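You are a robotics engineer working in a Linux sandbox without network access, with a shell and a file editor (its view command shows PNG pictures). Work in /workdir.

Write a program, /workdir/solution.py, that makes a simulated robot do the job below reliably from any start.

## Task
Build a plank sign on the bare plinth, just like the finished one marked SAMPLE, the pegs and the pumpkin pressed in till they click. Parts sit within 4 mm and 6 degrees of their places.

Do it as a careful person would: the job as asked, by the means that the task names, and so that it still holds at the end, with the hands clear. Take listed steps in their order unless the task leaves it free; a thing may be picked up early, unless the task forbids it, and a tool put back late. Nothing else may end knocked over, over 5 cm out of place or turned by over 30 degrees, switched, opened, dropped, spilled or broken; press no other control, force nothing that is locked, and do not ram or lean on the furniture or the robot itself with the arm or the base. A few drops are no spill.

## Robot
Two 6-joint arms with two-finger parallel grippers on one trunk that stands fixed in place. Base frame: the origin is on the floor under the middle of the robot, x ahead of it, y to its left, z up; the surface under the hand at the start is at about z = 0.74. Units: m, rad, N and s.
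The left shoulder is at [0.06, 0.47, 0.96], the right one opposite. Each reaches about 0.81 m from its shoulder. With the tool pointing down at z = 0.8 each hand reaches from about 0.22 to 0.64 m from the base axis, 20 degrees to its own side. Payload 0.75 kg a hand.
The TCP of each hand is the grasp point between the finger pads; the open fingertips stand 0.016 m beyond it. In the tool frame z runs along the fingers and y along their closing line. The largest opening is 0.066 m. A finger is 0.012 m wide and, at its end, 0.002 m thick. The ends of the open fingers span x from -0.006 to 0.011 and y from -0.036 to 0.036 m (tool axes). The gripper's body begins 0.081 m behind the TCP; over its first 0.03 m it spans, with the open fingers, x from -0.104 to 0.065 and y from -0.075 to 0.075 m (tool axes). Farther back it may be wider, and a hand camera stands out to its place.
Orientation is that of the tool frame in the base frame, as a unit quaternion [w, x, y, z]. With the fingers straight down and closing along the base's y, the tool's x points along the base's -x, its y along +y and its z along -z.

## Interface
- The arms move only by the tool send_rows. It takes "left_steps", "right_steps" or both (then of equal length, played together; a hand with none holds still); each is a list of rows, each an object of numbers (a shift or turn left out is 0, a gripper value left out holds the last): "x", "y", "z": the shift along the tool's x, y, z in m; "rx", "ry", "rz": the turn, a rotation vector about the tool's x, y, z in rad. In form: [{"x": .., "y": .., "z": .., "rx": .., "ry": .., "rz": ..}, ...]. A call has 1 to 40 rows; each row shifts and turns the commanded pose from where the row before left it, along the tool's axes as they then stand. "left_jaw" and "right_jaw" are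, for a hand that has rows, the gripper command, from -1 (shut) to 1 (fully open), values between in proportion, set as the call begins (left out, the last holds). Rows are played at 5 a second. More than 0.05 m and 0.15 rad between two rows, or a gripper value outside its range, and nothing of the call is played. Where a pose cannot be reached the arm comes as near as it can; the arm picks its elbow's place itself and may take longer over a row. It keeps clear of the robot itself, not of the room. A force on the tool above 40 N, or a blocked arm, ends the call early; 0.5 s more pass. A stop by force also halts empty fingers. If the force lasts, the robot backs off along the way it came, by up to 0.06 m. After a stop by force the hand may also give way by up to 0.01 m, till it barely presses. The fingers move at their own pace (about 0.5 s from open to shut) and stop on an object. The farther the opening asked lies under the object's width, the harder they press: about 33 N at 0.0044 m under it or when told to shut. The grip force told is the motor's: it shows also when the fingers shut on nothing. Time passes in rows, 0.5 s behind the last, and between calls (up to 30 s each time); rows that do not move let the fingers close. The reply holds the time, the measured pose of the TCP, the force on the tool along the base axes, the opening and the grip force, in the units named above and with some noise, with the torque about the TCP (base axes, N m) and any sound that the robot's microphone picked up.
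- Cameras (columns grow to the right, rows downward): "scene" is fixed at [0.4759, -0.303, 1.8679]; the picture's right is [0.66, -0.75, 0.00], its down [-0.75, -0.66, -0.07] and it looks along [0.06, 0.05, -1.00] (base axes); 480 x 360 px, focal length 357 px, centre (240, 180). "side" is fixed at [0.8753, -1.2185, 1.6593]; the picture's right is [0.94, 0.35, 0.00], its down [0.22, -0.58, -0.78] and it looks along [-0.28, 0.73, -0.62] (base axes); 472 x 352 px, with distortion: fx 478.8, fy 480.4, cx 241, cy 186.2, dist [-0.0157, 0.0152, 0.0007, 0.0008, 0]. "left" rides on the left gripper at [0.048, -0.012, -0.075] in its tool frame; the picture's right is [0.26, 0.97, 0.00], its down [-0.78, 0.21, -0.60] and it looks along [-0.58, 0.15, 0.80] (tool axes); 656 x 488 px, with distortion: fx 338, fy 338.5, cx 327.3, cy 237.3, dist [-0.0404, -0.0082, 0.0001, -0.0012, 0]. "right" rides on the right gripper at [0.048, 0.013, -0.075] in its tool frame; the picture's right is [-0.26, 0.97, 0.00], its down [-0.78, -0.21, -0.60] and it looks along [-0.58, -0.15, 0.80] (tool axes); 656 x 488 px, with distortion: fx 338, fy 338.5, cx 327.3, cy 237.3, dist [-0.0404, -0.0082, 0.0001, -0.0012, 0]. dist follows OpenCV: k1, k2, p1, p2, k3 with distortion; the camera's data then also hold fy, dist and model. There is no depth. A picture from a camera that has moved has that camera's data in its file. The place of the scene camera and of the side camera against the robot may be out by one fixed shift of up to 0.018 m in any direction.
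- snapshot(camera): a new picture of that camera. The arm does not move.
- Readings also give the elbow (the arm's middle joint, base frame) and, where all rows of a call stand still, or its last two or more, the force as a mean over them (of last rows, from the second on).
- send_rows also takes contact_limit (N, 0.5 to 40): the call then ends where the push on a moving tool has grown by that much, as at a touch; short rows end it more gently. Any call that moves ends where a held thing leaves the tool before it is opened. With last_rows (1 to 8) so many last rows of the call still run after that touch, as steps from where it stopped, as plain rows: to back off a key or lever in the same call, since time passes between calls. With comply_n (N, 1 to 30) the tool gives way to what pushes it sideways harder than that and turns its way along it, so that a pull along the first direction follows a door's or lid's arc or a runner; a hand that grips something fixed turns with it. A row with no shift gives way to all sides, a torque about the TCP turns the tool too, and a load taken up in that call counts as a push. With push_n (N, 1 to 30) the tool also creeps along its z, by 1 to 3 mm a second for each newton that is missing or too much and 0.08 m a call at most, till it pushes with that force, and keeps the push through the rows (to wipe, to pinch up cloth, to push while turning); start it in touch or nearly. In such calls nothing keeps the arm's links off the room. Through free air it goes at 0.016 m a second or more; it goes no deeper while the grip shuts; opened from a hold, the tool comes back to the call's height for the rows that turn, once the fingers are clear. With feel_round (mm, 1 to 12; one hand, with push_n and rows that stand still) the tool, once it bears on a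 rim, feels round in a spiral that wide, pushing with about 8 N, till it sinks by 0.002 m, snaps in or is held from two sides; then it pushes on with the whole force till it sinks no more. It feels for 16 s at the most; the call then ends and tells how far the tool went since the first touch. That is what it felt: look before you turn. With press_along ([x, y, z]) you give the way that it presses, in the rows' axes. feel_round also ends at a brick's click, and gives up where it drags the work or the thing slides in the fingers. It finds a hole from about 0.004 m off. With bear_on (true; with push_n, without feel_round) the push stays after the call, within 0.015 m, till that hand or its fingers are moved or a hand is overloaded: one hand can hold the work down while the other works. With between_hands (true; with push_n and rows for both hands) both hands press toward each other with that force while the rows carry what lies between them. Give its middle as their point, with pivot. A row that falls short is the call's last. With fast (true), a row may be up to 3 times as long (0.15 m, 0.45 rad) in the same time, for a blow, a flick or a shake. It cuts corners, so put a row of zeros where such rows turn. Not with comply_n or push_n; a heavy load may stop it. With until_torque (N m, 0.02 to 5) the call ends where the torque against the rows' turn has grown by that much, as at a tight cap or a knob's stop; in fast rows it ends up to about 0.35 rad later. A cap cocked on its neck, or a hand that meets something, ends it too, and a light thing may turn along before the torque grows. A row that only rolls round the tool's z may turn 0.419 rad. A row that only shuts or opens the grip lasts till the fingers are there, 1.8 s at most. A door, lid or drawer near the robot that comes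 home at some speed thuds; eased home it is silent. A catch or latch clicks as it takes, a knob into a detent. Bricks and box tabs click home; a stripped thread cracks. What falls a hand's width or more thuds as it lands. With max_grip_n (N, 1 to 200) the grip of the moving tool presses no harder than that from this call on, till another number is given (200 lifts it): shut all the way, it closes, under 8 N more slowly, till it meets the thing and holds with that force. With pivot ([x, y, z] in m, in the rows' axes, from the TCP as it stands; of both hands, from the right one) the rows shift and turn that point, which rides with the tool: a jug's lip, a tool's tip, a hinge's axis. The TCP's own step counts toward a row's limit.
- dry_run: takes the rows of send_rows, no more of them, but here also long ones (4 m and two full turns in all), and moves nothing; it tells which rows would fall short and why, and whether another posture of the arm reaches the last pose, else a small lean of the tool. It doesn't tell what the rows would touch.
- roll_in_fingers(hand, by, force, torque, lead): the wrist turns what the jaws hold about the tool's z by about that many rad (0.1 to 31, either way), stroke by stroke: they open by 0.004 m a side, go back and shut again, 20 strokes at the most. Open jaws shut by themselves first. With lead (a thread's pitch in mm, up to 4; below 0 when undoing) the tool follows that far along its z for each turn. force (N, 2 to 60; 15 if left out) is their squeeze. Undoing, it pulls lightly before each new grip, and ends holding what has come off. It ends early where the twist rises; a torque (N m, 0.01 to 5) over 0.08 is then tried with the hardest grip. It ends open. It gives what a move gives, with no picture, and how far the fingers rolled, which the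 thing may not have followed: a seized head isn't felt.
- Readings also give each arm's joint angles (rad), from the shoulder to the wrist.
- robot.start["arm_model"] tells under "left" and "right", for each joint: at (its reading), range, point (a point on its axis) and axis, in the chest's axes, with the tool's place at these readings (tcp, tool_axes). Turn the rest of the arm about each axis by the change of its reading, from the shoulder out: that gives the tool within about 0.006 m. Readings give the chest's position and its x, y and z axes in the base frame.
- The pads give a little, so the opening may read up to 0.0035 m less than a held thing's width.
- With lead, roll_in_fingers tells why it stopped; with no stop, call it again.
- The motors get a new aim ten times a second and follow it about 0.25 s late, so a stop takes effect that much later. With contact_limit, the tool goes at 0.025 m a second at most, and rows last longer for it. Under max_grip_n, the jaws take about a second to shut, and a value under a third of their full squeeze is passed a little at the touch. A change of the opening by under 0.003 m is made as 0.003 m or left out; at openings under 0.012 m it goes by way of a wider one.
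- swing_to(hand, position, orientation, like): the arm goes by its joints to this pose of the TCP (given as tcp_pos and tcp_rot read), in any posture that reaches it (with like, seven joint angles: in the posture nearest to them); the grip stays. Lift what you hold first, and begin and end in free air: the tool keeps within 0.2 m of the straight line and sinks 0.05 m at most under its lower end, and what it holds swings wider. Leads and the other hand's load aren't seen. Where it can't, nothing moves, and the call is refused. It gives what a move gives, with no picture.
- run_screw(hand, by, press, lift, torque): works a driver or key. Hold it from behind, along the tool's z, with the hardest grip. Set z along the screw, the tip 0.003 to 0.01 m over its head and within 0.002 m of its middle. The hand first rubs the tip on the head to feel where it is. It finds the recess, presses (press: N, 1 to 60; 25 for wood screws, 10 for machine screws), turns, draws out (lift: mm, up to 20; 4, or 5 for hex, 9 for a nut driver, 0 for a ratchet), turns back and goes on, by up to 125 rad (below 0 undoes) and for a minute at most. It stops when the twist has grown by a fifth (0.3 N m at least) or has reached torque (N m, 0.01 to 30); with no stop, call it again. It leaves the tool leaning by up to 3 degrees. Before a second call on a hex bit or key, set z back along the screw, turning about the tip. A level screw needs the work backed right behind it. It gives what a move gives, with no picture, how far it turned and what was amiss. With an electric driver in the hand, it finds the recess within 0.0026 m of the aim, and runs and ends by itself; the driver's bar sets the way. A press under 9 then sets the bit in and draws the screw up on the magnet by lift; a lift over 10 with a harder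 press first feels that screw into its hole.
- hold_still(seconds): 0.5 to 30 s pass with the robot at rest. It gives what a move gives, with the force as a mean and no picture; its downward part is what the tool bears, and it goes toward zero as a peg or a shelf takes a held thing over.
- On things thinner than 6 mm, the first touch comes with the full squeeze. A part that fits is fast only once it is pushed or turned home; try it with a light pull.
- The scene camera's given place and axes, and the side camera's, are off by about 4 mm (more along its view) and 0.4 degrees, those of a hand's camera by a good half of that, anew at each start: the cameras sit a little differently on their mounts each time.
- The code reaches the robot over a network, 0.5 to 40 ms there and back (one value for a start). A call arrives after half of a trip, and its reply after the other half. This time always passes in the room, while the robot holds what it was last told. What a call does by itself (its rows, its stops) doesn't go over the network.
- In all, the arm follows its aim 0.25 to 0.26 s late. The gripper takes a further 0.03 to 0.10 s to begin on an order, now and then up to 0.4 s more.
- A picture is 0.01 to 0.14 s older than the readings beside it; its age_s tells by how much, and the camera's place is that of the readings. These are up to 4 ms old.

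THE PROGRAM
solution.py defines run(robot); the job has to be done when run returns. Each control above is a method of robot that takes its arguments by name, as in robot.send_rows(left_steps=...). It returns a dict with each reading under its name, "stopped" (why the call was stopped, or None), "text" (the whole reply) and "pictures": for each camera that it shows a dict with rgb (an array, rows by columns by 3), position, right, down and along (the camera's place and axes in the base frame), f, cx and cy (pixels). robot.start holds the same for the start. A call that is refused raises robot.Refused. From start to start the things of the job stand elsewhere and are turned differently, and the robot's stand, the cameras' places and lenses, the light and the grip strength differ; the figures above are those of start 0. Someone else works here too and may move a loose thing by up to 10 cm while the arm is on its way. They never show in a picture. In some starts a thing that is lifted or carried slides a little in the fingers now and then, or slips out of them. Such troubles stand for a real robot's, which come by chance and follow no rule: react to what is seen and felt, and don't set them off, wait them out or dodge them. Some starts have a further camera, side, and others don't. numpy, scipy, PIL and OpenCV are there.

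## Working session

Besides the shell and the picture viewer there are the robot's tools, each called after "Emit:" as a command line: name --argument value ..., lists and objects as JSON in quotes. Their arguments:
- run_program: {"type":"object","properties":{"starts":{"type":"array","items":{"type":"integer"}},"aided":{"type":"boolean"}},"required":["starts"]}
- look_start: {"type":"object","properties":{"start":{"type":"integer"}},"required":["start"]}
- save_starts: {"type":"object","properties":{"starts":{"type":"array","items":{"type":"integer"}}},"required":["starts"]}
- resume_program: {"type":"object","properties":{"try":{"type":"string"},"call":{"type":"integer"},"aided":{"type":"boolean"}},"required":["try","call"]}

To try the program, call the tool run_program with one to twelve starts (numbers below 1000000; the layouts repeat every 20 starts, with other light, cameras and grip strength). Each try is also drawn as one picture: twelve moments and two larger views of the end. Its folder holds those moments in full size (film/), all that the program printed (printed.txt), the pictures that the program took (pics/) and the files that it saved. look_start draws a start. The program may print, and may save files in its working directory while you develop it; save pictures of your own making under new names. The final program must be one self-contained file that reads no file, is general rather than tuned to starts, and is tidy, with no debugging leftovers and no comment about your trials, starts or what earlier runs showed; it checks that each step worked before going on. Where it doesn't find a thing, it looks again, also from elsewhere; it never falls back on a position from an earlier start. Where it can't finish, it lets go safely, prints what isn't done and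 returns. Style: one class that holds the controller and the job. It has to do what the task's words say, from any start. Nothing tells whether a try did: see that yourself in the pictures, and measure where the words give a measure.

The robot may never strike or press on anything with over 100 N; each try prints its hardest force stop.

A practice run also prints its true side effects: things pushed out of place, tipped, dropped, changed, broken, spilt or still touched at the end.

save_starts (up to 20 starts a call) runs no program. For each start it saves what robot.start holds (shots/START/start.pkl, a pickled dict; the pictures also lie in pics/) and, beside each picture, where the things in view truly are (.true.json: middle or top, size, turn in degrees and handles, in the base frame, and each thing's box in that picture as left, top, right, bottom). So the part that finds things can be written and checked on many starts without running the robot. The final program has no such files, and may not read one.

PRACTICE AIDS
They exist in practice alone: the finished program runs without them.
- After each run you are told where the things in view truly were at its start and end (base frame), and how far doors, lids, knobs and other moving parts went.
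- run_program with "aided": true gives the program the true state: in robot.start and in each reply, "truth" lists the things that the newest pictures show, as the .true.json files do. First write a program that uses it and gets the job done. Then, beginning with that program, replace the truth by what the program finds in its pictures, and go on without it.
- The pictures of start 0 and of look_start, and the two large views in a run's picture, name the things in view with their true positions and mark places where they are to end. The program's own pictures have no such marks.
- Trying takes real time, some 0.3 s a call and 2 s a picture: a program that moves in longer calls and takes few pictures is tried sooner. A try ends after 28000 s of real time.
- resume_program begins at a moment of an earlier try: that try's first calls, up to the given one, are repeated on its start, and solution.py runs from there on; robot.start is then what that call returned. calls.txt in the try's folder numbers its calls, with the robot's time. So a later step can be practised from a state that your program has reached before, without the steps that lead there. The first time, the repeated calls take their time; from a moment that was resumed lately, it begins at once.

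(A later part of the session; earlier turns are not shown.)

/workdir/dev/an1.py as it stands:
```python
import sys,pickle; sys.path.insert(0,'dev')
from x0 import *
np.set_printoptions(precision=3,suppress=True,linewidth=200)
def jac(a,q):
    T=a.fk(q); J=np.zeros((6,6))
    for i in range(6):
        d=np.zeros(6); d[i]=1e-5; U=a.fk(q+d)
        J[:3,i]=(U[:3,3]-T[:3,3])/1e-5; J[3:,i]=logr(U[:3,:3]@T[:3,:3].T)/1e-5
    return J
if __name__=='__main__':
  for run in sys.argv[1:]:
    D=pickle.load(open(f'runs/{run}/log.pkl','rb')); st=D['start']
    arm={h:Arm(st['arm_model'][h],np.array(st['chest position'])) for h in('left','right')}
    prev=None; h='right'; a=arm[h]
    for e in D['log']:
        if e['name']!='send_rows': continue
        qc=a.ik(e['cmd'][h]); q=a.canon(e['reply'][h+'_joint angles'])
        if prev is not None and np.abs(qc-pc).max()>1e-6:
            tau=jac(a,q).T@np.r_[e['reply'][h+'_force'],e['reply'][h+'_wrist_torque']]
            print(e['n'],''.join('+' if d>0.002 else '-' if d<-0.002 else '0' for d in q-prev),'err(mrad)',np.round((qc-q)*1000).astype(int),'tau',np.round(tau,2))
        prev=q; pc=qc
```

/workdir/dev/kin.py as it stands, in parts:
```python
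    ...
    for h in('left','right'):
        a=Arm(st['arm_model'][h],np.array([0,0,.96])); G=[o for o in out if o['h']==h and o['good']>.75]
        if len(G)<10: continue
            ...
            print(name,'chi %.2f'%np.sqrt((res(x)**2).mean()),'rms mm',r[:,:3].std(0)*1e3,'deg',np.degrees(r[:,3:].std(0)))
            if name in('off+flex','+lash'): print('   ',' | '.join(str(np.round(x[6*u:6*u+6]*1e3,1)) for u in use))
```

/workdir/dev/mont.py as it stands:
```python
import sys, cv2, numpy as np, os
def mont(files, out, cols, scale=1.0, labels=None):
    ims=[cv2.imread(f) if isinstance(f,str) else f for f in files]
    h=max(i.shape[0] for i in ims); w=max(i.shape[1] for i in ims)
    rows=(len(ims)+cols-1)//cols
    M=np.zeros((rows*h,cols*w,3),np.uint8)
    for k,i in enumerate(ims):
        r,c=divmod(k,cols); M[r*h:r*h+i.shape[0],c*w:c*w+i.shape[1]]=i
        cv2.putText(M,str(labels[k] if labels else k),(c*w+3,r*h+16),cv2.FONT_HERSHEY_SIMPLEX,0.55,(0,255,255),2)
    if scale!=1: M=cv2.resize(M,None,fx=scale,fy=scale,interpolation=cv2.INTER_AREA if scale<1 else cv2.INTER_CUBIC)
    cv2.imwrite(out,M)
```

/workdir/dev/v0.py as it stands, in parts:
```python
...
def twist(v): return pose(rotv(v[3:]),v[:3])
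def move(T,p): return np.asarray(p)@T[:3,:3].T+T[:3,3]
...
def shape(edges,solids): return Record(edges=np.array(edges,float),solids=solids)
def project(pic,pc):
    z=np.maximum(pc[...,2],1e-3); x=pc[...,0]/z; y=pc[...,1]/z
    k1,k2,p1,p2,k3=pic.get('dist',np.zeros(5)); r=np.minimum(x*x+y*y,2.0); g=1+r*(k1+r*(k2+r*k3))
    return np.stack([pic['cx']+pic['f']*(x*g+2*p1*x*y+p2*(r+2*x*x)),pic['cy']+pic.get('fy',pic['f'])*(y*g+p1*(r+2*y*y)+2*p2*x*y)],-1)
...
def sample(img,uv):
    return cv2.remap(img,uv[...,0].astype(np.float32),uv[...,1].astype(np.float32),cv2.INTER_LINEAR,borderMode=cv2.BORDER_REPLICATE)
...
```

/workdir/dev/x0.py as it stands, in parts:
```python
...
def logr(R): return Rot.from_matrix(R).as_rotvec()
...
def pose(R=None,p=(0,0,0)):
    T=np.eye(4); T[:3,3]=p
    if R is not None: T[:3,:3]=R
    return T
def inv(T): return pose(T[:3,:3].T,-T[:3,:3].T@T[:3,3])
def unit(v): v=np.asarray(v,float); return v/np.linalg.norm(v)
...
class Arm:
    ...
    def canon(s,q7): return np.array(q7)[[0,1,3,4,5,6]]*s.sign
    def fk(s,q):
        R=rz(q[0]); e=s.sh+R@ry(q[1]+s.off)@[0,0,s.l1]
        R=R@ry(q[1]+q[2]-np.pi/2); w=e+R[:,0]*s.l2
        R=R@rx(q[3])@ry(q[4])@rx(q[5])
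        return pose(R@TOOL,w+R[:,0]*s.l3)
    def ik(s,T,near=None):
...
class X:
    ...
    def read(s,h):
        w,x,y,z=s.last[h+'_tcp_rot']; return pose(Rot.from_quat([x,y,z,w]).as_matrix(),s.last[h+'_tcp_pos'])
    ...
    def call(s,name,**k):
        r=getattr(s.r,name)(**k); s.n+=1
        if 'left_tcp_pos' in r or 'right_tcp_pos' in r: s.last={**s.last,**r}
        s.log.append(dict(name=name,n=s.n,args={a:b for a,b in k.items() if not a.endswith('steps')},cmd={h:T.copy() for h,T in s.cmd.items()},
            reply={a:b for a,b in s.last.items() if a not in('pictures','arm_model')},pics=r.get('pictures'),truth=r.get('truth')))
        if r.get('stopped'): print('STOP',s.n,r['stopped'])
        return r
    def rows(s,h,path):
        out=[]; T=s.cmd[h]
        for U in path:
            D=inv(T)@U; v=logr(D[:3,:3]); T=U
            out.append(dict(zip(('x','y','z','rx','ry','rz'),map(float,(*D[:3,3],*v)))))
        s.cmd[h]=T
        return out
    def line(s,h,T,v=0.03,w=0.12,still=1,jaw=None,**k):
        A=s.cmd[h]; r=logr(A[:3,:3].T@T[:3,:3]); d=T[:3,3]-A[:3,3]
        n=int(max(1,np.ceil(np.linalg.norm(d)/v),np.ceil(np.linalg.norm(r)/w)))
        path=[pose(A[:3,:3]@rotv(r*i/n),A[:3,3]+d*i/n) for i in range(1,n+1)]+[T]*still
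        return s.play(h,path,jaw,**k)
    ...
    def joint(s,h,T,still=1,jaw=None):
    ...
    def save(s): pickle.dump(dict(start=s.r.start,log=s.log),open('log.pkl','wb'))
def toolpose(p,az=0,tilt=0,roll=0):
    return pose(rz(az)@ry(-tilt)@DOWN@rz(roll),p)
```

```bash
cd /workdir
sed -i "s/for name,use in((.*/for name,use in(('+base',[0,1,2,6]),('noflex',[0,1,6]),('+all',[0,1,2,6,4,5])):/; s/if name in('off+flex','+lash')/if name in('+base',)/" dev/kin.py; python3 dev/kin.py 006_start7 006_start8 004_start0 | cut -c1-230
cat > dev/rectify.py <<'E'
import sys; sys.path.insert(0,'dev')
from fit0 import *
from mont import mont
def stack(runs,name,z,hx,hy,res,cx=0,cy=0,maxd=.3,plane='z',idx=None):
    acc=[]
    for run in runs:
        out,TH,st=pickle.load(open(f'dev/ba_{run}.pkl','rb'))
        for j,t in enumerate([t for t in TH if t.name==name]):
          for o in out:
            if o['good']<.9: continue
            X,Y=np.meshgrid(cx+np.arange(-hx,hx+res/2,res),cy-np.arange(-hy,hy+res/2,res))
            P=np.dstack([X,Y,X*0+z]) if plane=='z' else np.dstack([X*0+z,X,Y])
            pc=move(inv(o['C'])@t.T,P); uv=project(o['pic'],pc); eye=move(inv(t.T),o['C'][:3,3]); v=eye-P; d=np.linalg.norm(v,axis=2)
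            ok=(uv[...,0]>2)&(uv[...,0]<653)&(uv[...,1]>2)&(uv[...,1]<485)&(d<maxd)&(v[...,2 if plane=='z' else 0]/d>.55)&(pc[...,2]>.02)
            ok&=(uv[...,1]<125)|((uv[...,0]>240)&(uv[...,0]<420))
            if ok.mean()>.05:
                im=sample(o['pic']['rgb'].astype(np.float32),uv); im[~ok]=np.nan; acc.append(im)
    return np.nan_to_num(np.nanmedian(acc,0)),len(acc)
if __name__=='__main__':
    import warnings; warnings.simplefilter('ignore')
    R=['004_start0','006_start7','006_start8']
    def blobs(im,hx,hy,res,name):
        g=im.mean(2); bg=cv2.medianBlur(g.astype(np.uint8),121).astype(float); m=(g<bg*.62)&(g>0)
        n,l,s,c=cv2.connectedComponentsWithStats(m.astype(np.uint8))
        for i in range(1,n):
            if s[i,4]>100 and s[i,2]<150: print(name,'x %.1f y %.1f  w %.1f h %.1f sqrtA %.1f dia %.1f'%((c[i,0]*res-hx)*1e3,(hy-c[i,1]*res)*1e3,s[i,2]*res*1e3,s[i,3]*res*1e3,np.sqrt(s[i,4])*res*1e3,np.sqrt(s[i,4]*4/np.pi)*res*1e3))
    ims=[]
    for name,z,hx,hy in(('bare sign plinth',.013,.14,.055),('sign cap rail',.008,.13,.02),('post and peg rack',.018,.105,.085)):
        im,n=stack(R,name,z,hx,hy,.00025,maxd=.35); blobs(im,hx,hy,.00025,name); ims.append(cv2.resize(im[...,::-1].astype(np.uint8),None,fx=.5,fy=.5))
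    im,n=stack(R[:1],'grooved post',.1015,.016,.016,.00008,maxd=.18); print(n); im=(im[...,::-1]*1.6).clip(0,255).astype(np.uint8)
    for k in range(0,401,25): im[k,::6]=(0,255,0); im[::6,k]=(0,255,0)
    mont(ims+[im],'dev/a.png',2)
E
python3 dev/rectify.py
```

```text
## 006_start7 left reading vs fk [0.643 0.522 0.33  0.048 0.067 0.043]
+base chi 1.00 rms mm [0.469 0.711 0.33 ] deg [0.132 0.08  0.06 ]
    [ 23.3  -0.8   5.4 -63.7  45.3 -45.5] | [ 0.1  3.3  3.   2.9  0.2 -1.6] | [   0.    -0.6 -133.9 -191.8  -42.6 1488.5] | [ 6.9 -1.7  4.7 -5.3  1.7 -2.4]
noflex chi 1.01 rms mm [0.464 0.717 0.326] deg [0.129 0.081 0.06 ]
+all chi 0.92 rms mm [0.422 0.675 0.281] deg [0.12  0.075 0.067]
## 006_start7 right reading vs fk [0.444 0.579 0.344 0.061 0.056 0.055]
+base chi 0.52 rms mm [0.376 0.273 0.212] deg [0.036 0.055 0.034]
    [-14.3   2.3 -12.5  33.8  41.7   9. ] | [ 1.  -0.4  2.1  0.5 -0.8  0.7] | [   0.    10.3  294.4  -31.5 -536.8  112.2] | [ 8.3  3.8  1.5  6.9 -2.6  3.6]
noflex chi 0.53 rms mm [0.383 0.27  0.206] deg [0.036 0.056 0.037]
+all chi 0.48 rms mm [0.341 0.255 0.21 ] deg [0.035 0.053 0.031]
## 006_start8 left reading vs fk [0.709 0.507 0.489 0.048 0.06  0.051]
+base chi 1.07 rms mm [0.595 0.795 0.406] deg [0.134 0.106 0.061]
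    [-9.3  8.5 -8.6 44.2 51.8  6.5] | [-4.2 -0.7 -0.2  0.8  0.9  0.4] | [   0.   -46.3  249.2 -126.3 -669.5 1168.8] | [ 8.7  3.6 -0.1  5.5 -1.2 -4.2]
noflex chi 1.13 rms mm [0.643 0.712 0.424] deg [0.127 0.111 0.056]
+all chi 0.91 rms mm [0.511 0.619 0.349] deg [0.112 0.096 0.064]
## 006_start8 right reading vs fk [0.459 0.474 0.316 0.055 0.05  0.043]
+base chi 0.49 rms mm [0.337 0.333 0.213] deg [0.05  0.048 0.026]
    [ 17.7   1.9 -10.  -55.7   8.8 -62.8] | [-2.8 -1.2  1.2 -1.2 -1.7 -3.2] | [  0.   -8.7  45.  -11.1  18.9 559. ] | [-2.5 -2.2 -2.8 -4.4  1.9 -0.6]
noflex chi 0.50 rms mm [0.333 0.344 0.212] deg [0.05  0.048 0.027]
+all chi 0.45 rms mm [0.334 0.293 0.21 ] deg [0.049 0.046 0.026]
## 004_start0 right reading vs fk [0.346 0.445 0.344 0.052 0.063 0.067]
+base chi 0.98 rms mm [0.484 0.391 0.386] deg [0.07  0.109 0.087]
    [ -9.4   8.   -3.7  23.4  -3.2 -15.8] | [-0.4  2.5 -1.7  0.3 -4.9 -1.4] | [    0.    -11.1   -59.3 -1029.1  -456.5   191.2] | [-0.2  1.9  1.8  3.  -1.7 -0.4]
noflex chi 1.03 rms mm [0.497 0.372 0.368] deg [0.081 0.114 0.093]
+all chi 0.78 rms mm [0.465 0.282 0.336] deg [0.057 0.101 0.073]
bare sign plinth x -113.4 y 51.7  w 8.0 h 1.5 sqrtA 2.9 dia 3.3
bare sign plinth x -91.0 y 51.7  w 8.0 h 1.8 sqrtA 3.2 dia 3.6
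bare sign plinth x -100.0 y 22.1  w 19.2 h 19.0 sqrtA 18.8 dia 21.2
bare sign plinth x 100.1 y 21.8  w 18.8 h 19.2 sqrtA 18.6 dia 21.0
bare sign plinth x 85.3 y -26.0  w 6.2 h 6.5 sqrtA 5.7 dia 6.4
sign cap rail x -98.6 y 17.3  w 11.2 h 1.5 sqrtA 3.7 dia 4.2
sign cap rail x 115.4 y 17.1  w 20.2 h 2.0 sqrtA 4.5 dia 5.1
sign cap rail x 104.0 y 0.2  w 8.0 h 7.8 sqrtA 6.8 dia 7.7
sign cap rail x -104.4 y 0.0  w 7.0 h 7.2 sqrtA 6.4 dia 7.2
post and peg rack x 24.3 y 75.4  w 6.8 h 8.8 sqrtA 6.2 dia 7.0
post and peg rack x 87.3 y 76.1  w 5.2 h 7.5 sqrtA 3.3 dia 3.7
post and peg rack x 72.3 y 61.1  w 8.8 h 19.2 sqrtA 8.0 dia 9.0
post and peg rack x 2.2 y 57.9  w 9.2 h 2.3 sqrtA 3.5 dia 4.0
post and peg rack x -36.1 y 40.5  w 9.5 h 10.0 sqrtA 6.5 dia 7.3
post and peg rack x 35.1 y 39.7  w 7.5 h 5.5 sqrtA 4.9 dia 5.6
post and peg rack x -55.3 y 39.4  w 6.5 h 4.2 sqrtA 3.4 dia 3.8
post and peg rack x 55.3 y 38.6  w 6.2 h 2.8 sqrtA 3.1 dia 3.5
post and peg rack x -70.0 y -50.1  w 7.0 h 7.0 sqrtA 6.3 dia 7.1
post and peg rack x 0.1 y -50.1  w 7.0 h 7.0 sqrtA 6.2 dia 7.0
post and peg rack x 70.1 y -50.0  w 7.2 h 7.2 sqrtA 6.4 dia 7.2
5
```

View /workdir/dev/a.png

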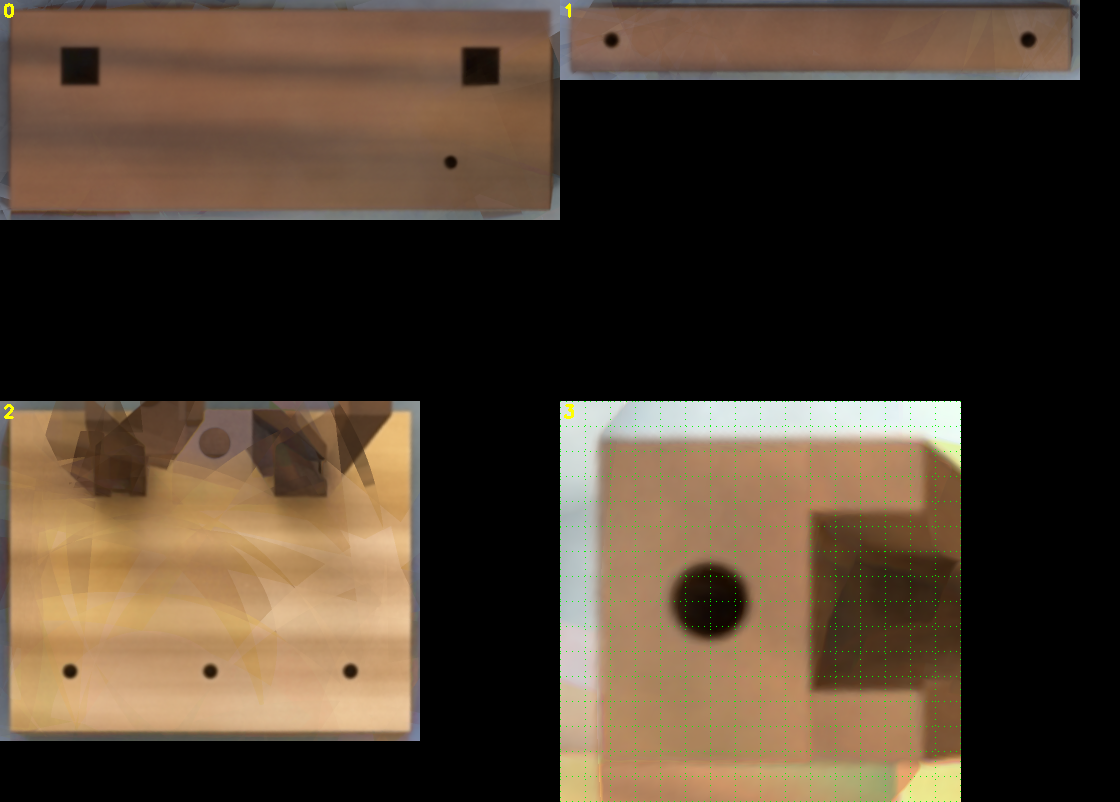

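```bash
cd /workdir
cat > dev/r2.py <<'E'
import sys; sys.path.insert(0,'dev')
from fit0 import *
from mont import mont
def rectv(pic,C,T,x0,x1,y0,y1,res,grid=.005,gain=1):
    X,Y=np.meshgrid(np.arange(x0,x1,res),np.arange(y1,y0,-res)); P=np.dstack([X,Y,0*X])
    im=(sample(pic['rgb'].astype(np.float32),project(pic,move(inv(C)@T,P)))[...,::-1]*gain).clip(0,255).astype(np.uint8).copy()
    for v in np.arange(np.ceil(x0/grid-1e-6)*grid,x1-res,grid):
        c=int(round((v-x0)/res)); im[::(2 if abs(v)<1e-6 else 5),c]=(0,255,0)
        if round(v/grid)%2==0: cv2.putText(im,'%d'%round(v*1e3),(c-8,im.shape[0]-4),0,.35,(0,255,255),1)
    for v in np.arange(np.ceil(y0/grid+1e-3)*grid,y1,grid):
        r=int(round((y1-v)/res)); im[r,::(2 if abs(v)<1e-6 else 5)]=(0,255,0)
        if round(v/grid)%2==0: cv2.putText(im,'%d'%round(v*1e3),(0,r+4),0,.35,(0,255,255),1)
    return im
def ray(o,uv):
    p=o['pic']; K=np.array([[p['f'],0,p['cx']],[0,p['fy'],p['cy']],[0,0,1]]); n=cv2.undistortPoints(np.array([[uv]],float),K,p['dist'])[0,0]
    return o['C'][:3,3],unit(o['C'][:3,:3]@[*n,1])
def tri(rs):
    A=sum(np.eye(3)-np.outer(d,d) for c,d in rs); b=sum((np.eye(3)-np.outer(d,d))@c for c,d in rs); return np.linalg.solve(A,b)
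if __name__=='__main__':
    out,TH,st=pickle.load(open('dev/ba_004_start0.pkl','rb')); R=[o for o in out if o['h']=='right']
    ims=[]
    def side(o,tip,ax):
        v=o['C'][:3,3]-(tip+ax*.03); n=unit(v-ax*(v@ax)); return pose(np.array([ax,np.cross(n,ax),n]).T,tip)
    tip=tri([ray(R[10],(343,177)),ray(R[11],(393,107))]); stem=tri([ray(R[10],(286,35)),ray(R[11],(236,144))]); print(tip,stem,np.linalg.norm(tip-stem))
    ax=unit(np.array([.335,-.114,.754])-tip); print(ax)
    ims.append(rectv(R[11]['pic'],R[11]['C'],side(R[11],tip,ax),-.005,.07,-.025,.025,.00012))
    tip=tri([ray(R[8],(334,53)),ray(R[9],(379,99)),ray(R[6],(266,37))]); stem=tri([ray(R[8],(291,208)),ray(R[9],(255,158)),ray(R[6],(251,97))]); print(tip,stem,np.linalg.norm(tip-stem))
    ax=unit(np.array([.371,-.27,.758])-tip); print(ax)
    ims.append(rectv(R[8]['pic'],R[8]['C'],side(R[8],tip,ax),-.005,.07,-.025,.025,.00012))
    t=[t for t in TH if t.name=='grooved post'][0]
    F=t.T@pose(np.array([[0,0,1],[1,0,0],[0,1,0]]).T.T@np.array([[0,1,0],[-1,0,0],[0,0,1]]),[.013,0,.1015])
    ims.append(rectv(R[2]['pic'],R[2]['C'],F,-.005,.07,-.025,.025,.00012,gain=2.2))
    mont(ims,'dev/a.png',3)
    out,TH,st=pickle.load(open('dev/ba_006_start8.pkl','rb')); L=[o for o in out if o['h']=='left'][-5:]
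    a=Arm(st['arm_model']['right'],np.array([0,0,.96])); ims=[]
    for k,Rp in((0,[[0,0,1],[1,0,0],[0,-1,0]]),(1,[[1,0,0],[0,0,1],[0,-1,0]]),(3,[[0,0,1],[1,0,0],[0,-1,0]])):
        o=L[k]; q=a.canon(o['e']['reply']['right_joint angles'])+np.array([17.7,1.9,-10,-55.7,8.8,-62.8])/1e3
        T=twist(np.array([-2.5,-2.2,-2.8,-4.4,1.9,-0.6])/1e3)@a.fk(q)
        ims.append(rectv(o['pic'],o['C'],T@pose(np.array(Rp,float)),-.125,.125,-.03,.25,.00038,grid=.01,gain=1.8))
    mont(ims,'dev/b.png',3)
E
python3 dev/r2.py
```

```text
[ 0.35  -0.086  0.751] [ 0.32  -0.142  0.761] 0.0636710657878055
[-0.468 -0.877  0.108]
[ 0.346 -0.264  0.743] [ 0.393 -0.277  0.779] 0.06053072645885868
[ 0.85  -0.2    0.488]
```

View /workdir/dev/a.png

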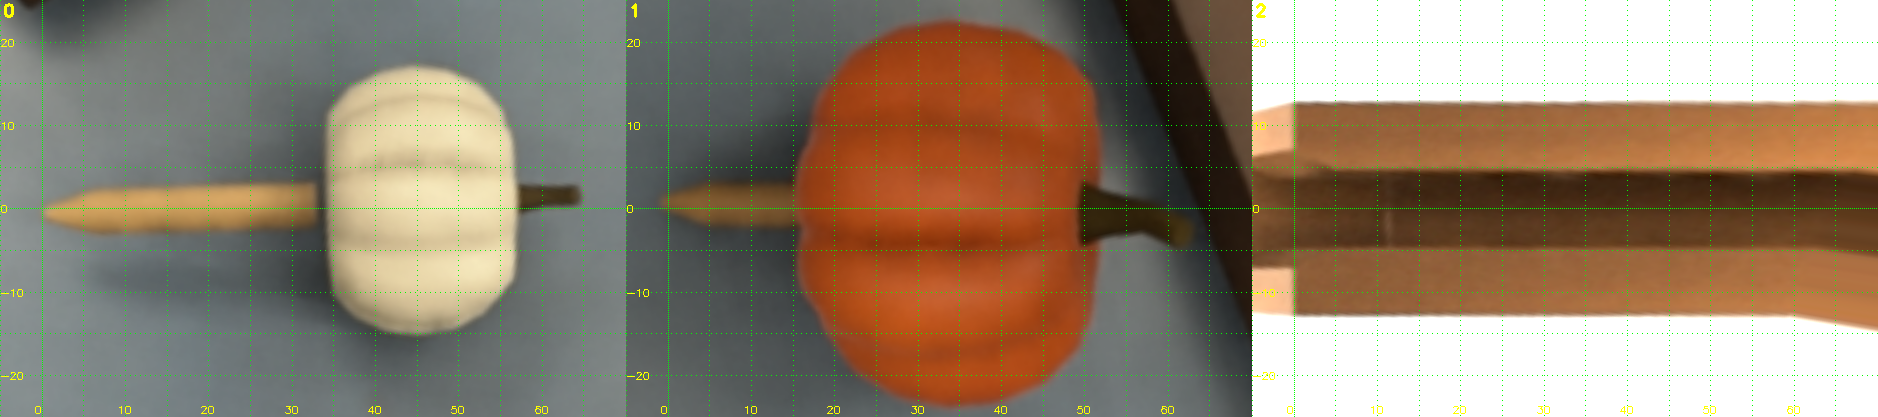

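View /workdir/dev/b.png

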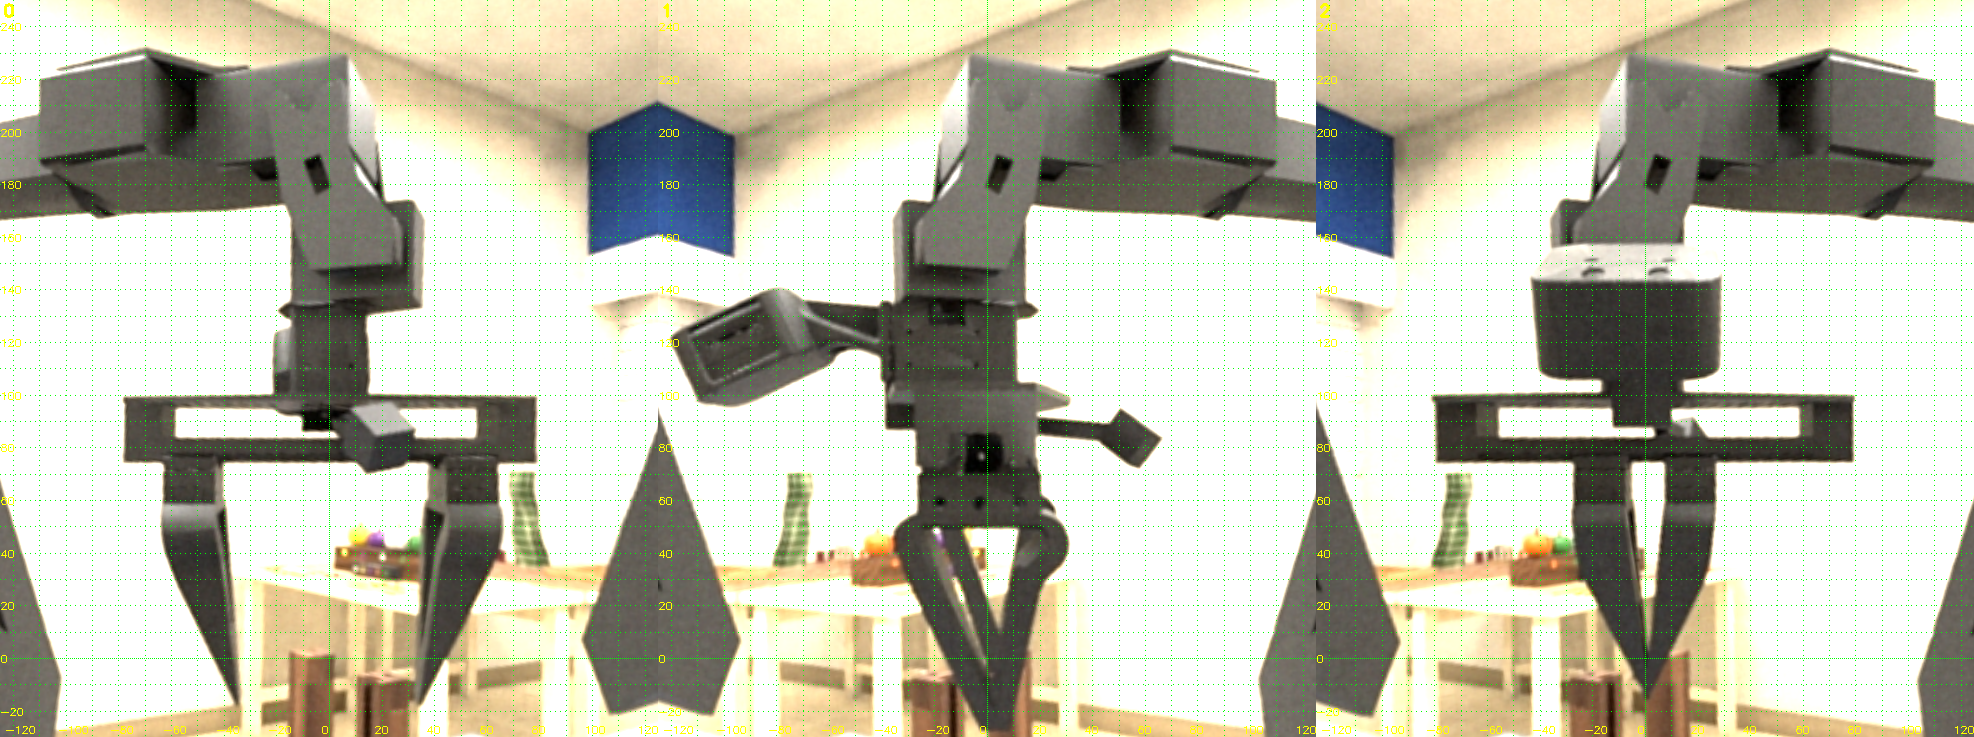

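```bash
cd /workdir
cat > dev/e4.py <<'E'
def run(robot):
    x=X(robot); np.set_printoptions(precision=4,suppress=True,linewidth=200)
    def both(qs,still=1):
        k={}
        for h in x.arm:
            a=x.arm[h]; m=np.array([1,1,1,1,1,1]) if h=='right' else np.array([-1,1,1,-1,1,-1])
            path=[a.fk(q*m) for q in qs]; k[h+'_steps']=x.rows(h,path+[path[-1]]*still)
        x.call('send_rows',**k)
    try:
        for p,az,tilt in (((0.33,-0.3,1.05),0.3,0),((0.55,-0.3,1.02),0.3,0),((0.4,-0.25,0.88),0.3,0.1),((0.55,-0.15,0.9),0.6,0.3),((0.55,-0.15,1.05),1.2,0.8)):
            q=x.arm['right'].ik(toolpose(p,az,tilt))
            x.joint('right',q); x.joint('left',q*[-1,1,1,-1,1,-1])
            for sg in (1,-1,1,-1):
                s=sg*np.array([1,1,-1 if len(x.log)%2 else 1,1,1,1])
                both([q+s*.06*i/4 for i in range(1,5)]); q=q+s*.06
                both([q]*2)
                for d in (.001,.001,.002,.004,.01):
                    q=q+s*d; both([q])
        x.joint('left',toolpose((0.3,0.45,1.05),0))
        for p,az,tilt in (((0.4,-0.16,0.78),0.6,0),((0.4,-0.16,0.78),0.6,0.7),((0.4,-0.16,0.78),1.9,0.7)):
            T=toolpose(p,az,tilt); T[2,3]=0.9; x.joint('right',T,jaw=-1)
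            for z in (0.78,0.77,0.76,0.755,0.75,0.745,0.74,0.73,0.72,0.71,0.73,0.75,0.77,0.8):
                T=T.copy(); T[2,3]=z; x.line('right',T,v=0.015,still=3); l=x.last
                print(z,(x.read('right')[:3,3]-[p[0],p[1],0])*1e3,l['right_mean force'],l['right_wrist_torque'],np.round((x.arm['right'].ik(T)-x.q('right'))*1e3))
    finally: x.save()
E
cat dev/x0.py dev/e4.py > solution.py
```

```text
(no output)
```

Emit:
run_program --starts '[4]' --aided true

```text
start 4: the program ran to its end; ended at 247 s after 196 calls; force stops 2, the hardest at 40 N; side effects: none; picture: runs/007_start4/film.png
truly, at the start (base frame, m): bare sign plinth middle [0.567, -0.079, 0.753], turned -76.0 degrees; grooved post middle [0.516, -0.357, 0.856], turned -179.0 degrees; grooved post middle [0.518, -0.447, 0.856], turned -89.0 degrees; green plank middle [0.527, 0.235, 0.764], turned -76.0 degrees; orange plank middle [0.628, 0.26, 0.764], turned -76.0 degrees; white plank middle [0.426, 0.21, 0.764], turned -76.0 degrees; red plank middle [0.577, 0.248, 0.764], turned -76.0 degrees; yellow plank middle [0.476, 0.223, 0.764], turned -76.0 degrees; sign cap rail middle [0.339, -0.125, 0.748], turned 132.0 degrees; cream pumpkin peg middle [0.31, -0.349, 0.754], turned 20.0 degrees; cream pumpkin peg middle [0.55, -0.294, 0.754], turned 113.0 degrees; orange wooden pumpkin middle [0.501, -0.547, 0.762], turned 4.0 degrees; plank rack middle [0.527, 0.235, 0.746], turned -76.0 degrees
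truly, at the end (base frame, m): bare sign plinth middle [0.567, -0.079, 0.753], turned -76.0 degrees; grooved post middle [0.516, -0.358, 0.856], turned -176.0 degrees; grooved post middle [0.518, -0.447, 0.856], turned -89.0 degrees; green plank middle [0.527, 0.235, 0.764], turned -76.0 degrees; orange plank middle [0.628, 0.26, 0.764], turned -76.0 degrees; white plank middle [0.432, 0.214, 0.764], turned -76.0 degrees; red plank middle [0.577, 0.248, 0.764], turned -76.0 degrees; yellow plank middle [0.483, 0.225, 0.764], turned -76.0 degrees; sign cap rail middle [0.433, -0.123, 0.748], turned 141.0 degrees; cream pumpkin peg middle [0.31, -0.349, 0.754], turned 20.0 degrees; cream pumpkin peg middle [0.55, -0.294, 0.754], turned 113.0 degrees; orange wooden pumpkin middle [0.501, -0.547, 0.762], turned 4.0 degrees; post and peg rack middle [0.467, -0.403, 0.758], turned -89.0 degrees; plank rack middle [0.527, 0.235, 0.746], turned -76.0 degrees
11, -2.06, 5.53] [-0.07, 0.31, 0.03] [ -3.  85. -12. -47.  37.  38.]
0.745 [  1.9   5.1 775.8] [-5.39, -4.97, 6.42] [-0.09, 0.29, -0.02] [ -3.  85. -14. -45.  38.  40.]
0.74 [  2.3   5.5 771.4] [-6.2, -5.22, 7.29] [-0.06, 0.26, -0.03] [ -5.  87. -13. -47.  41.  39.]
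0.73 [  4.1   7.3 766.6] [-6.61, -5.77, 11.65] [-0.05, 0.25, -0.01] [ -5.  98. -15. -34.  36.  28.]
0.72 [  8.1  11.  765.9] [-8.19, -7.95, 19.59] [-0.02, 0.15, 0.0] [ -5. 115. -15. -32.  31.  26.]
0.71 [ 11.8  14.6 765.5] [-11.31, -10.25, 27.77] [-0.04, 0.14, -0.05] [ -5. 132. -15. -27.  26.  20.]
0.73 [  5.1   8.4 757.9] [3.11, 1.83, -0.9] [0.1, -0.22, 0.1] [ -5.  68.  -0. -34.  30.  23.]
0.75 [  1.4   4.4 766.8] [6.07, 5.18, -10.48] [0.1, -0.22, -0.02] [ -5.  45.   2. -48.  31.  36.]
0.77 [  0.    3.9 787.7] [5.54, 6.34, -8.93] [0.07, -0.11, -0.07] [ -5.  49.  -1. -63.  34.  59.]
0.8 [  0.1   3.6 816.9] [4.12, 5.89, -8.22] [-0.02, -0.24, -0.04] [  -3.   44.    6. -132.   32.  126.]
0.78 [  5.3   4.6 812.3] [0.82, -0.51, 4.23] [-0.06, 0.18, 0.21] [  2.  64.   6.   6. -36. -21.]
0.77 [  5.    4.6 801.5] [0.23, -1.01, 4.56] [0.02, 0.2, 0.21] [  2.  64.   3.   6. -34. -18.]
0.76 [  4.4   4.8 791.4] [-2.38, -1.95, 4.48] [0.0, 0.15, 0.2] [  2.  65.  -2.   3. -33. -19.]
0.755 [  3.4   4.6 784.7] [-6.45, -4.25, 4.79] [-0.04, 0.16, 0.21] [  1.  64.  -5.   3. -32. -19.]
0.75 [  2.9   5.1 779.4] [-6.61, -4.15, 5.37] [0.02, 0.18, 0.23] [ -1.  63.  -8.   1. -30. -19.]
0.745 [  2.7   5.  774.8] [-6.94, -4.35, 5.44] [0.03, 0.18, 0.22] [ -1.  66.  -9.   2. -30. -18.]
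0.74 [  2.7   5.3 770.3] [-7.66, -4.0, 5.29] [0.01, 0.08, 0.09] [ -1.  67. -10.   3. -29. -18.]
0.73 [  3.    5.6 760.5] [-8.38, -5.06, 5.53] [0.03, 0.13, 0.19] [ -1.  67. -11.   4. -31. -21.]
0.72 [  2.9   5.4 756.8] [-14.36, -11.71, 17.73] [-0.29, -0.07, -0.07] [  1.  84. -18.   8. -37. -26.]
STOP 192 stopped in row 3 (right hand): the force on the tool passed its limit at 40 N (the readings are from after the stop); the commanded pose is now the measured one
0.71 [  3.    5.2 756.8] [-20.45, -18.83, 28.4] [-0.04, -0.11, -0.14] [  4. 108. -27.  15. -55. -33.]
0.73 [  0.9   3.9 766. ] [9.36, 5.5, -9.19] [-0.02, -0.2, -0.21] [  4.  79. -13.  16. -53. -33.]
0.75 [ -0.9   2.6 785.3] [9.74, 5.98, -8.77] [-0.02, -0.18, -0.18] [  4.  79. -16.  10. -53. -29.]
0.77 [ -0.5   2.2 805.3] [8.84, 4.7, -7.95] [-0.01, -0.21, -0.21] [  6.  76.  -9.  11. -57. -29.]
0.8 [ -1.3  -0.8 833.9] [0.87, 1.06, -7.64] [0.0, -0.17, -0.21] [ 11.  70.  -0.  15. -68. -33.]
```

```bash
cd /workdir; grep -n "STOP" runs/007_start4/printed.txt | cut -c1-200; head -12 runs/007_start4/printed.txt | cut -c1-130; cat > dev/an2.py <<'E'
import sys,pickle; sys.path.insert(0,'dev')
from x0 import *
from an1 import jac
np.set_printoptions(precision=1,suppress=True,linewidth=200)
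D=pickle.load(open('runs/007_start4/log.pkl','rb')); st=D['start']
def fused(a,r,h):
    q=a.canon(r[h+'_joint angles']); w,x,y,z=r[h+'_tcp_rot']; T=pose(Rot.from_quat([x,y,z,w]).as_matrix(),r[h+'_tcp_pos'])
    F=a.fk(q); e=np.r_[T[:3,3]-F[:3,3],logr(T[:3,:3]@F[:3,:3].T)]; W=1/np.array([1e-4]*3+[8e-4]*3)**2; J=jac(a,q)
    return q+np.linalg.solve(J.T@(J*W[:,None])+np.eye(6)/8e-4**2,J.T@(W*e))
for h,rng in(('right',(0,32)),('left',(30,46))):
    a=Arm(st['arm_model'][h],np.array([0,0,.96])); pq=None
    for e in D['log'][rng[0]:rng[1]]:
        q=fused(a,e['reply'],h); qc=a.ik(e['cmd'][h])
        if pq is not None: print(h[0],e['n'],'dcmd %5.0f'%((qc-pc)[1]*1e3),'dq',(q-pq)*1e3,'lag',(qc-q)*1e3)
        pq=q; pc=qc
E
python3 dev/an2.py
```

```text
8:STOP 160 stopped in row 3 (right hand): the force on the tool passed its limit at 40 N (the readings are from after the stop); the commanded pose is now the measured one
39:STOP 192 stopped in row 3 (right hand): the force on the tool passed its limit at 40 N (the readings are from after the stop); the commanded pose is now the measured one
0.78 [  1.    3.5 786.6] [1.71, 1.51, 4.15] [-0.14, 0.22, -0.05] [ -1.  11.   6. -12.  -3.   8.]
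0.77 [  0.8   3.5 776.5] [1.6, 1.48, 4.37] [-0.17, 0.23, -0.03] [ -1.  11.   3. -12.  -3.   8.]
0.76 [  0.2   3.  766.4] [-2.04, -1.71, 4.36] [-0.17, 0.16, -0.01] [ -1.  11.   4. -12.  -7.   8.]
0.755 [  1.    3.6 762.3] [0.87, 0.97, 4.37] [-0.2, 0.21, -0.03] [ -1.  13.   4. -12.  -4.   8.]
0.75 [  0.7   3.2 758.2] [-0.89, -1.57, 8.33] [-0.11, 0.21, 0.0] [ -1.  15.   3. -12.  -6.   8.]
0.745 [  1.5   4.1 757.4] [-3.24, -3.6, 14.75] [-0.1, 0.21, -0.02] [ -1.  25.   3. -12. -10.   8.]
0.74 [  2.    4.6 757.1] [-7.12, -6.98, 19.92] [-0.04, 0.23, 0.07] [ -1.  36.   2. -12. -16.   8.]
STOP 160 stopped in row 3 (right hand): the force on the tool passed its limit at 40 N (the readings are from after the stop); the
0.73 [  2.    6.1 756.6] [-13.06, -12.57, 32.74] [0.22, -0.09, -0.08] [ -3.  57.  -1. -12. -30.   8.]
0.72 [  2.5   6.7 756.2] [-5.1, -4.37, 14.72] [-0.38, 0.57, -0.02] [ -3.  81.  -5. -12. -46.   8.]
0.71 [  2.7   6.7 756. ] [-15.13, -13.96, 29.67] [-0.46, 0.56, 0.01] [ -3. 103. -10. -12. -63.   8.]
0.73 [  2.3   6.5 756.4] [1.55, 3.12, 1.12] [0.18, -0.09, -0.04] [ -3.  57.  -1. -12. -29.   8.]
r 2 dcmd     0 dq [-0.5 -0.8  1.2  0.1 -0.6 -1.3] lag [  7.2 -12.2   4.6  -7.5  -7.1   6.8]
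r 3 dcmd    60 dq [60.6 35.8 55.9 54.7 50.9 57.1] lag [ 6.6 12.   8.7 -2.2  2.   9.7]
r 4 dcmd     0 dq [ 0.2  0.1  1.2  0.6 -0.   0. ] lag [ 6.5 12.   7.5 -2.8  2.   9.7]
r 5 dcmd     1 dq [ 1.4 -0.2  4.7  3.5  0.7  0.5] lag [ 6.1 13.2  3.8 -5.3  2.3 10.1]
r 6 dcmd     1 dq [-0.2  1.4  1.7  0.8  0.  -0.2] lag [ 7.3 12.8  3.  -5.1  3.3 11.3]
r 7 dcmd     2 dq [0.6 5.  0.  3.1 7.3 0.1] lag [ 8.7  9.8  5.  -6.2 -2.  13.2]
r 8 dcmd     4 dq [ 5.5  3.5  6.3  1.1 -1.1  4.5] lag [ 7.2 10.2  2.7 -3.3  3.1 12.7]
r 9 dcmd    10 dq [ 9.   7.3  7.6 14.2 12.4 15.7] lag [ 8.2 12.9  5.1 -7.5  0.7  7. ]
r 10 dcmd   -60 dq [-53.4 -25.9  62.8 -57.6 -64.5 -54.7] lag [  1.6 -21.2   2.3  -9.9   5.2   1.8]
r 11 dcmd     0 dq [-0.1 -0.8  1.1 -0.1 -0.1 -0.1] lag [  1.7 -20.3   1.3  -9.9   5.3   1.8]
r 12 dcmd    -1 dq [-1.9 -2.4 -0.2 -0.   0.8  0.1] lag [  2.6 -18.9   2.4 -10.9   3.5   0.7]
r 13 dcmd    -1 dq [-0.2 -0.3  0.4 -0.1  0.2 -0.1] lag [  1.8 -19.6   3.  -11.7   2.3  -0.2]
r 14 dcmd    -2 dq [-4.9 -0.5  0.7 -1.2 -0.3 -5.4] lag [  4.8 -21.1   4.3 -12.5   0.6   3.3]
r 15 dcmd    -4 dq [-1.2 -5.9  5.7 -7.2 -3.5 -6.6] lag [  2.  -19.2   2.6  -9.3   0.    5.9]
r 16 dcmd   -10 dq [-12.3 -11.3   7.   -4.1  -7.7  -9.9] lag [  4.3 -17.9   5.6 -15.3  -2.3   5.7]
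r 17 dcmd    60 dq [55.4 34.8 57.5 49.  50.3 51.5] lag [ 8.8  7.4  8.1 -4.2  7.4 14.2]
r 18 dcmd     0 dq [ 0.1  0.7  0.1  0.2  1.2 -0. ] lag [ 8.7  6.7  8.  -4.4  6.2 14.2]
r 19 dcmd     1 dq [ 4.7 -0.   1.4  0.5  0.6  4.7] lag [ 5.   7.7  7.6 -3.9  6.7 10.5]
r 20 dcmd     1 dq [ 0.  -0.8  4.   0.9 -0.4 -0.1] lag [ 6.   9.5  4.6 -3.8  8.1 11.7]
r 21 dcmd     2 dq [1.7 1.6 0.5 0.4 6.9 0.7] lag [ 6.3 10.   6.1 -2.2  3.2 12.9]
r 22 dcmd     4 dq [2.8 5.5 4.3 5.  3.5 8.4] lag [ 7.5  8.5  5.8 -3.2  3.6  8.5]
r 23 dcmd    10 dq [9.9 5.9 9.  8.6 8.8 5.2] lag [ 7.6 12.6  6.8 -1.8  4.8 13.3]
r 24 dcmd   -60 dq [-58.1 -30.7  65.3 -52.5 -57.8 -53.9] lag [  5.7 -16.7   1.5  -9.3   2.6   7.2]
r 25 dcmd     0 dq [-0.1 -0.4  0.9 -0.  -0.4 -0. ] lag [  5.8 -16.4   0.6  -9.3   3.1   7.3]
r 26 dcmd    -1 dq [-0.7 -2.9  0.7  0.1 -0.1 -0.4] lag [  5.5 -14.5   0.9 -10.3   2.2   6.7]
r 27 dcmd    -1 dq [-3.2 -0.1  0.5 -1.5 -0.5 -3. ] lag [  7.7 -15.4   1.4  -9.8   1.7   8.7]
r 28 dcmd    -2 dq [-0.8 -0.3  0.4  0.2  0.2 -0.4] lag [  6.5 -17.    2.9 -11.9  -0.5   7. ]
r 29 dcmd    -4 dq [ -4.9  -3.8   4.9  -7.8  -7.6 -10.3] lag [  7.4 -17.2   2.   -8.1   3.2  13.3]
r 30 dcmd   -10 dq [ -6.3  -8.9   8.1 -10.   -8.1  -2.4] lag [  3.7 -18.3   3.9  -8.1   1.3   5.7]
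r 31 dcmd   752 dq [ -228.4   742.1 -1295.5     4.3   232.6  -219.2] lag [  4.1  -8.   15.1 -12.5 -11.4  -3. ]
r 32 dcmd     0 dq [-0.6  1.1 -2.5 -0.3  0.7 -0.3] lag [  4.7  -9.1  17.6 -12.2 -12.2  -2.7]
l 32 dcmd   752 dq [  223.6   710.7 -1242.2    -3.1   204.3   220.5] lag [ -0.2  27.9 -37.8   9.3  13.    0.8]
l 33 dcmd    60 dq [-53.8  81.4  12.1 -55.6  71.5 -53.2] lag [-6.3  6.5 10.1  4.9  1.4 -6. ]
l 34 dcmd     0 dq [-0.1  0.   1.5 -0.1 -0.1  0.9] lag [-6.2  6.5  8.6  5.   1.6 -6.9]
l 35 dcmd     1 dq [ 0.1  0.7  3.2 -0.2  0.6  0.1] lag [-7.3  6.8  6.4  4.2  2.  -8.1]
l 36 dcmd     1 dq [-0.2  0.   5.3 -7.   2.  -1.6] lag [-8.1  7.8  2.1 10.1  1.  -7.5]
l 37 dcmd     2 dq [-3.8  5.  -0.3  0.9  5.1 -2.7] lag [-6.2  4.8  4.4  7.3 -2.1 -6.7]
l 38 dcmd     4 dq [-5.4  0.8  2.6 -0.3  1.6 -5.2] lag [-4.8  8.   5.8  3.6  0.3 -5.5]
l 39 dcmd    10 dq [-11.4  14.8   2.6 -12.5  14.3 -14.2] lag [-3.4  3.2 13.2  6.1 -4.  -1.4]
l 40 dcmd   -60 dq [ 54.4 -13.   51.1  55.3 -46.8  56.3] lag [  2.2 -43.8  22.1  10.8 -17.2   2.3]
l 41 dcmd     0 dq [ 0.7 -0.6  0.2 -1.  -0.4 -0.7] lag [  1.6 -43.2  21.9  11.8 -16.8   3. ]
l 42 dcmd    -1 dq [ 2.  -1.4  4.8  2.  -1.3  2.6] lag [  0.5 -42.8  18.1  10.8 -16.4   1.4]
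l 43 dcmd    -1 dq [ -0.1  -3.2   7.5   0.2 -14.2   1.1] lag [  1.6 -40.6  11.6  11.6  -3.2   1.3]
l 44 dcmd    -2 dq [ 4.7 -1.9  1.5  1.2  0.2  3.3] lag [ -1.2 -40.7  12.1  12.3  -5.4  -0. ]
l 45 dcmd    -4 dq [ 5.4 -1.5  1.   0.5  0.7  5.2] lag [ -2.6 -43.2  15.2  15.9 -10.1  -1.2]
l 46 dcmd   -10 dq [ 10.9 -16.6  18.8   9.6 -14.2  11.5] lag [ -3.5 -36.5   6.4  16.3  -5.8  -2.7]
```

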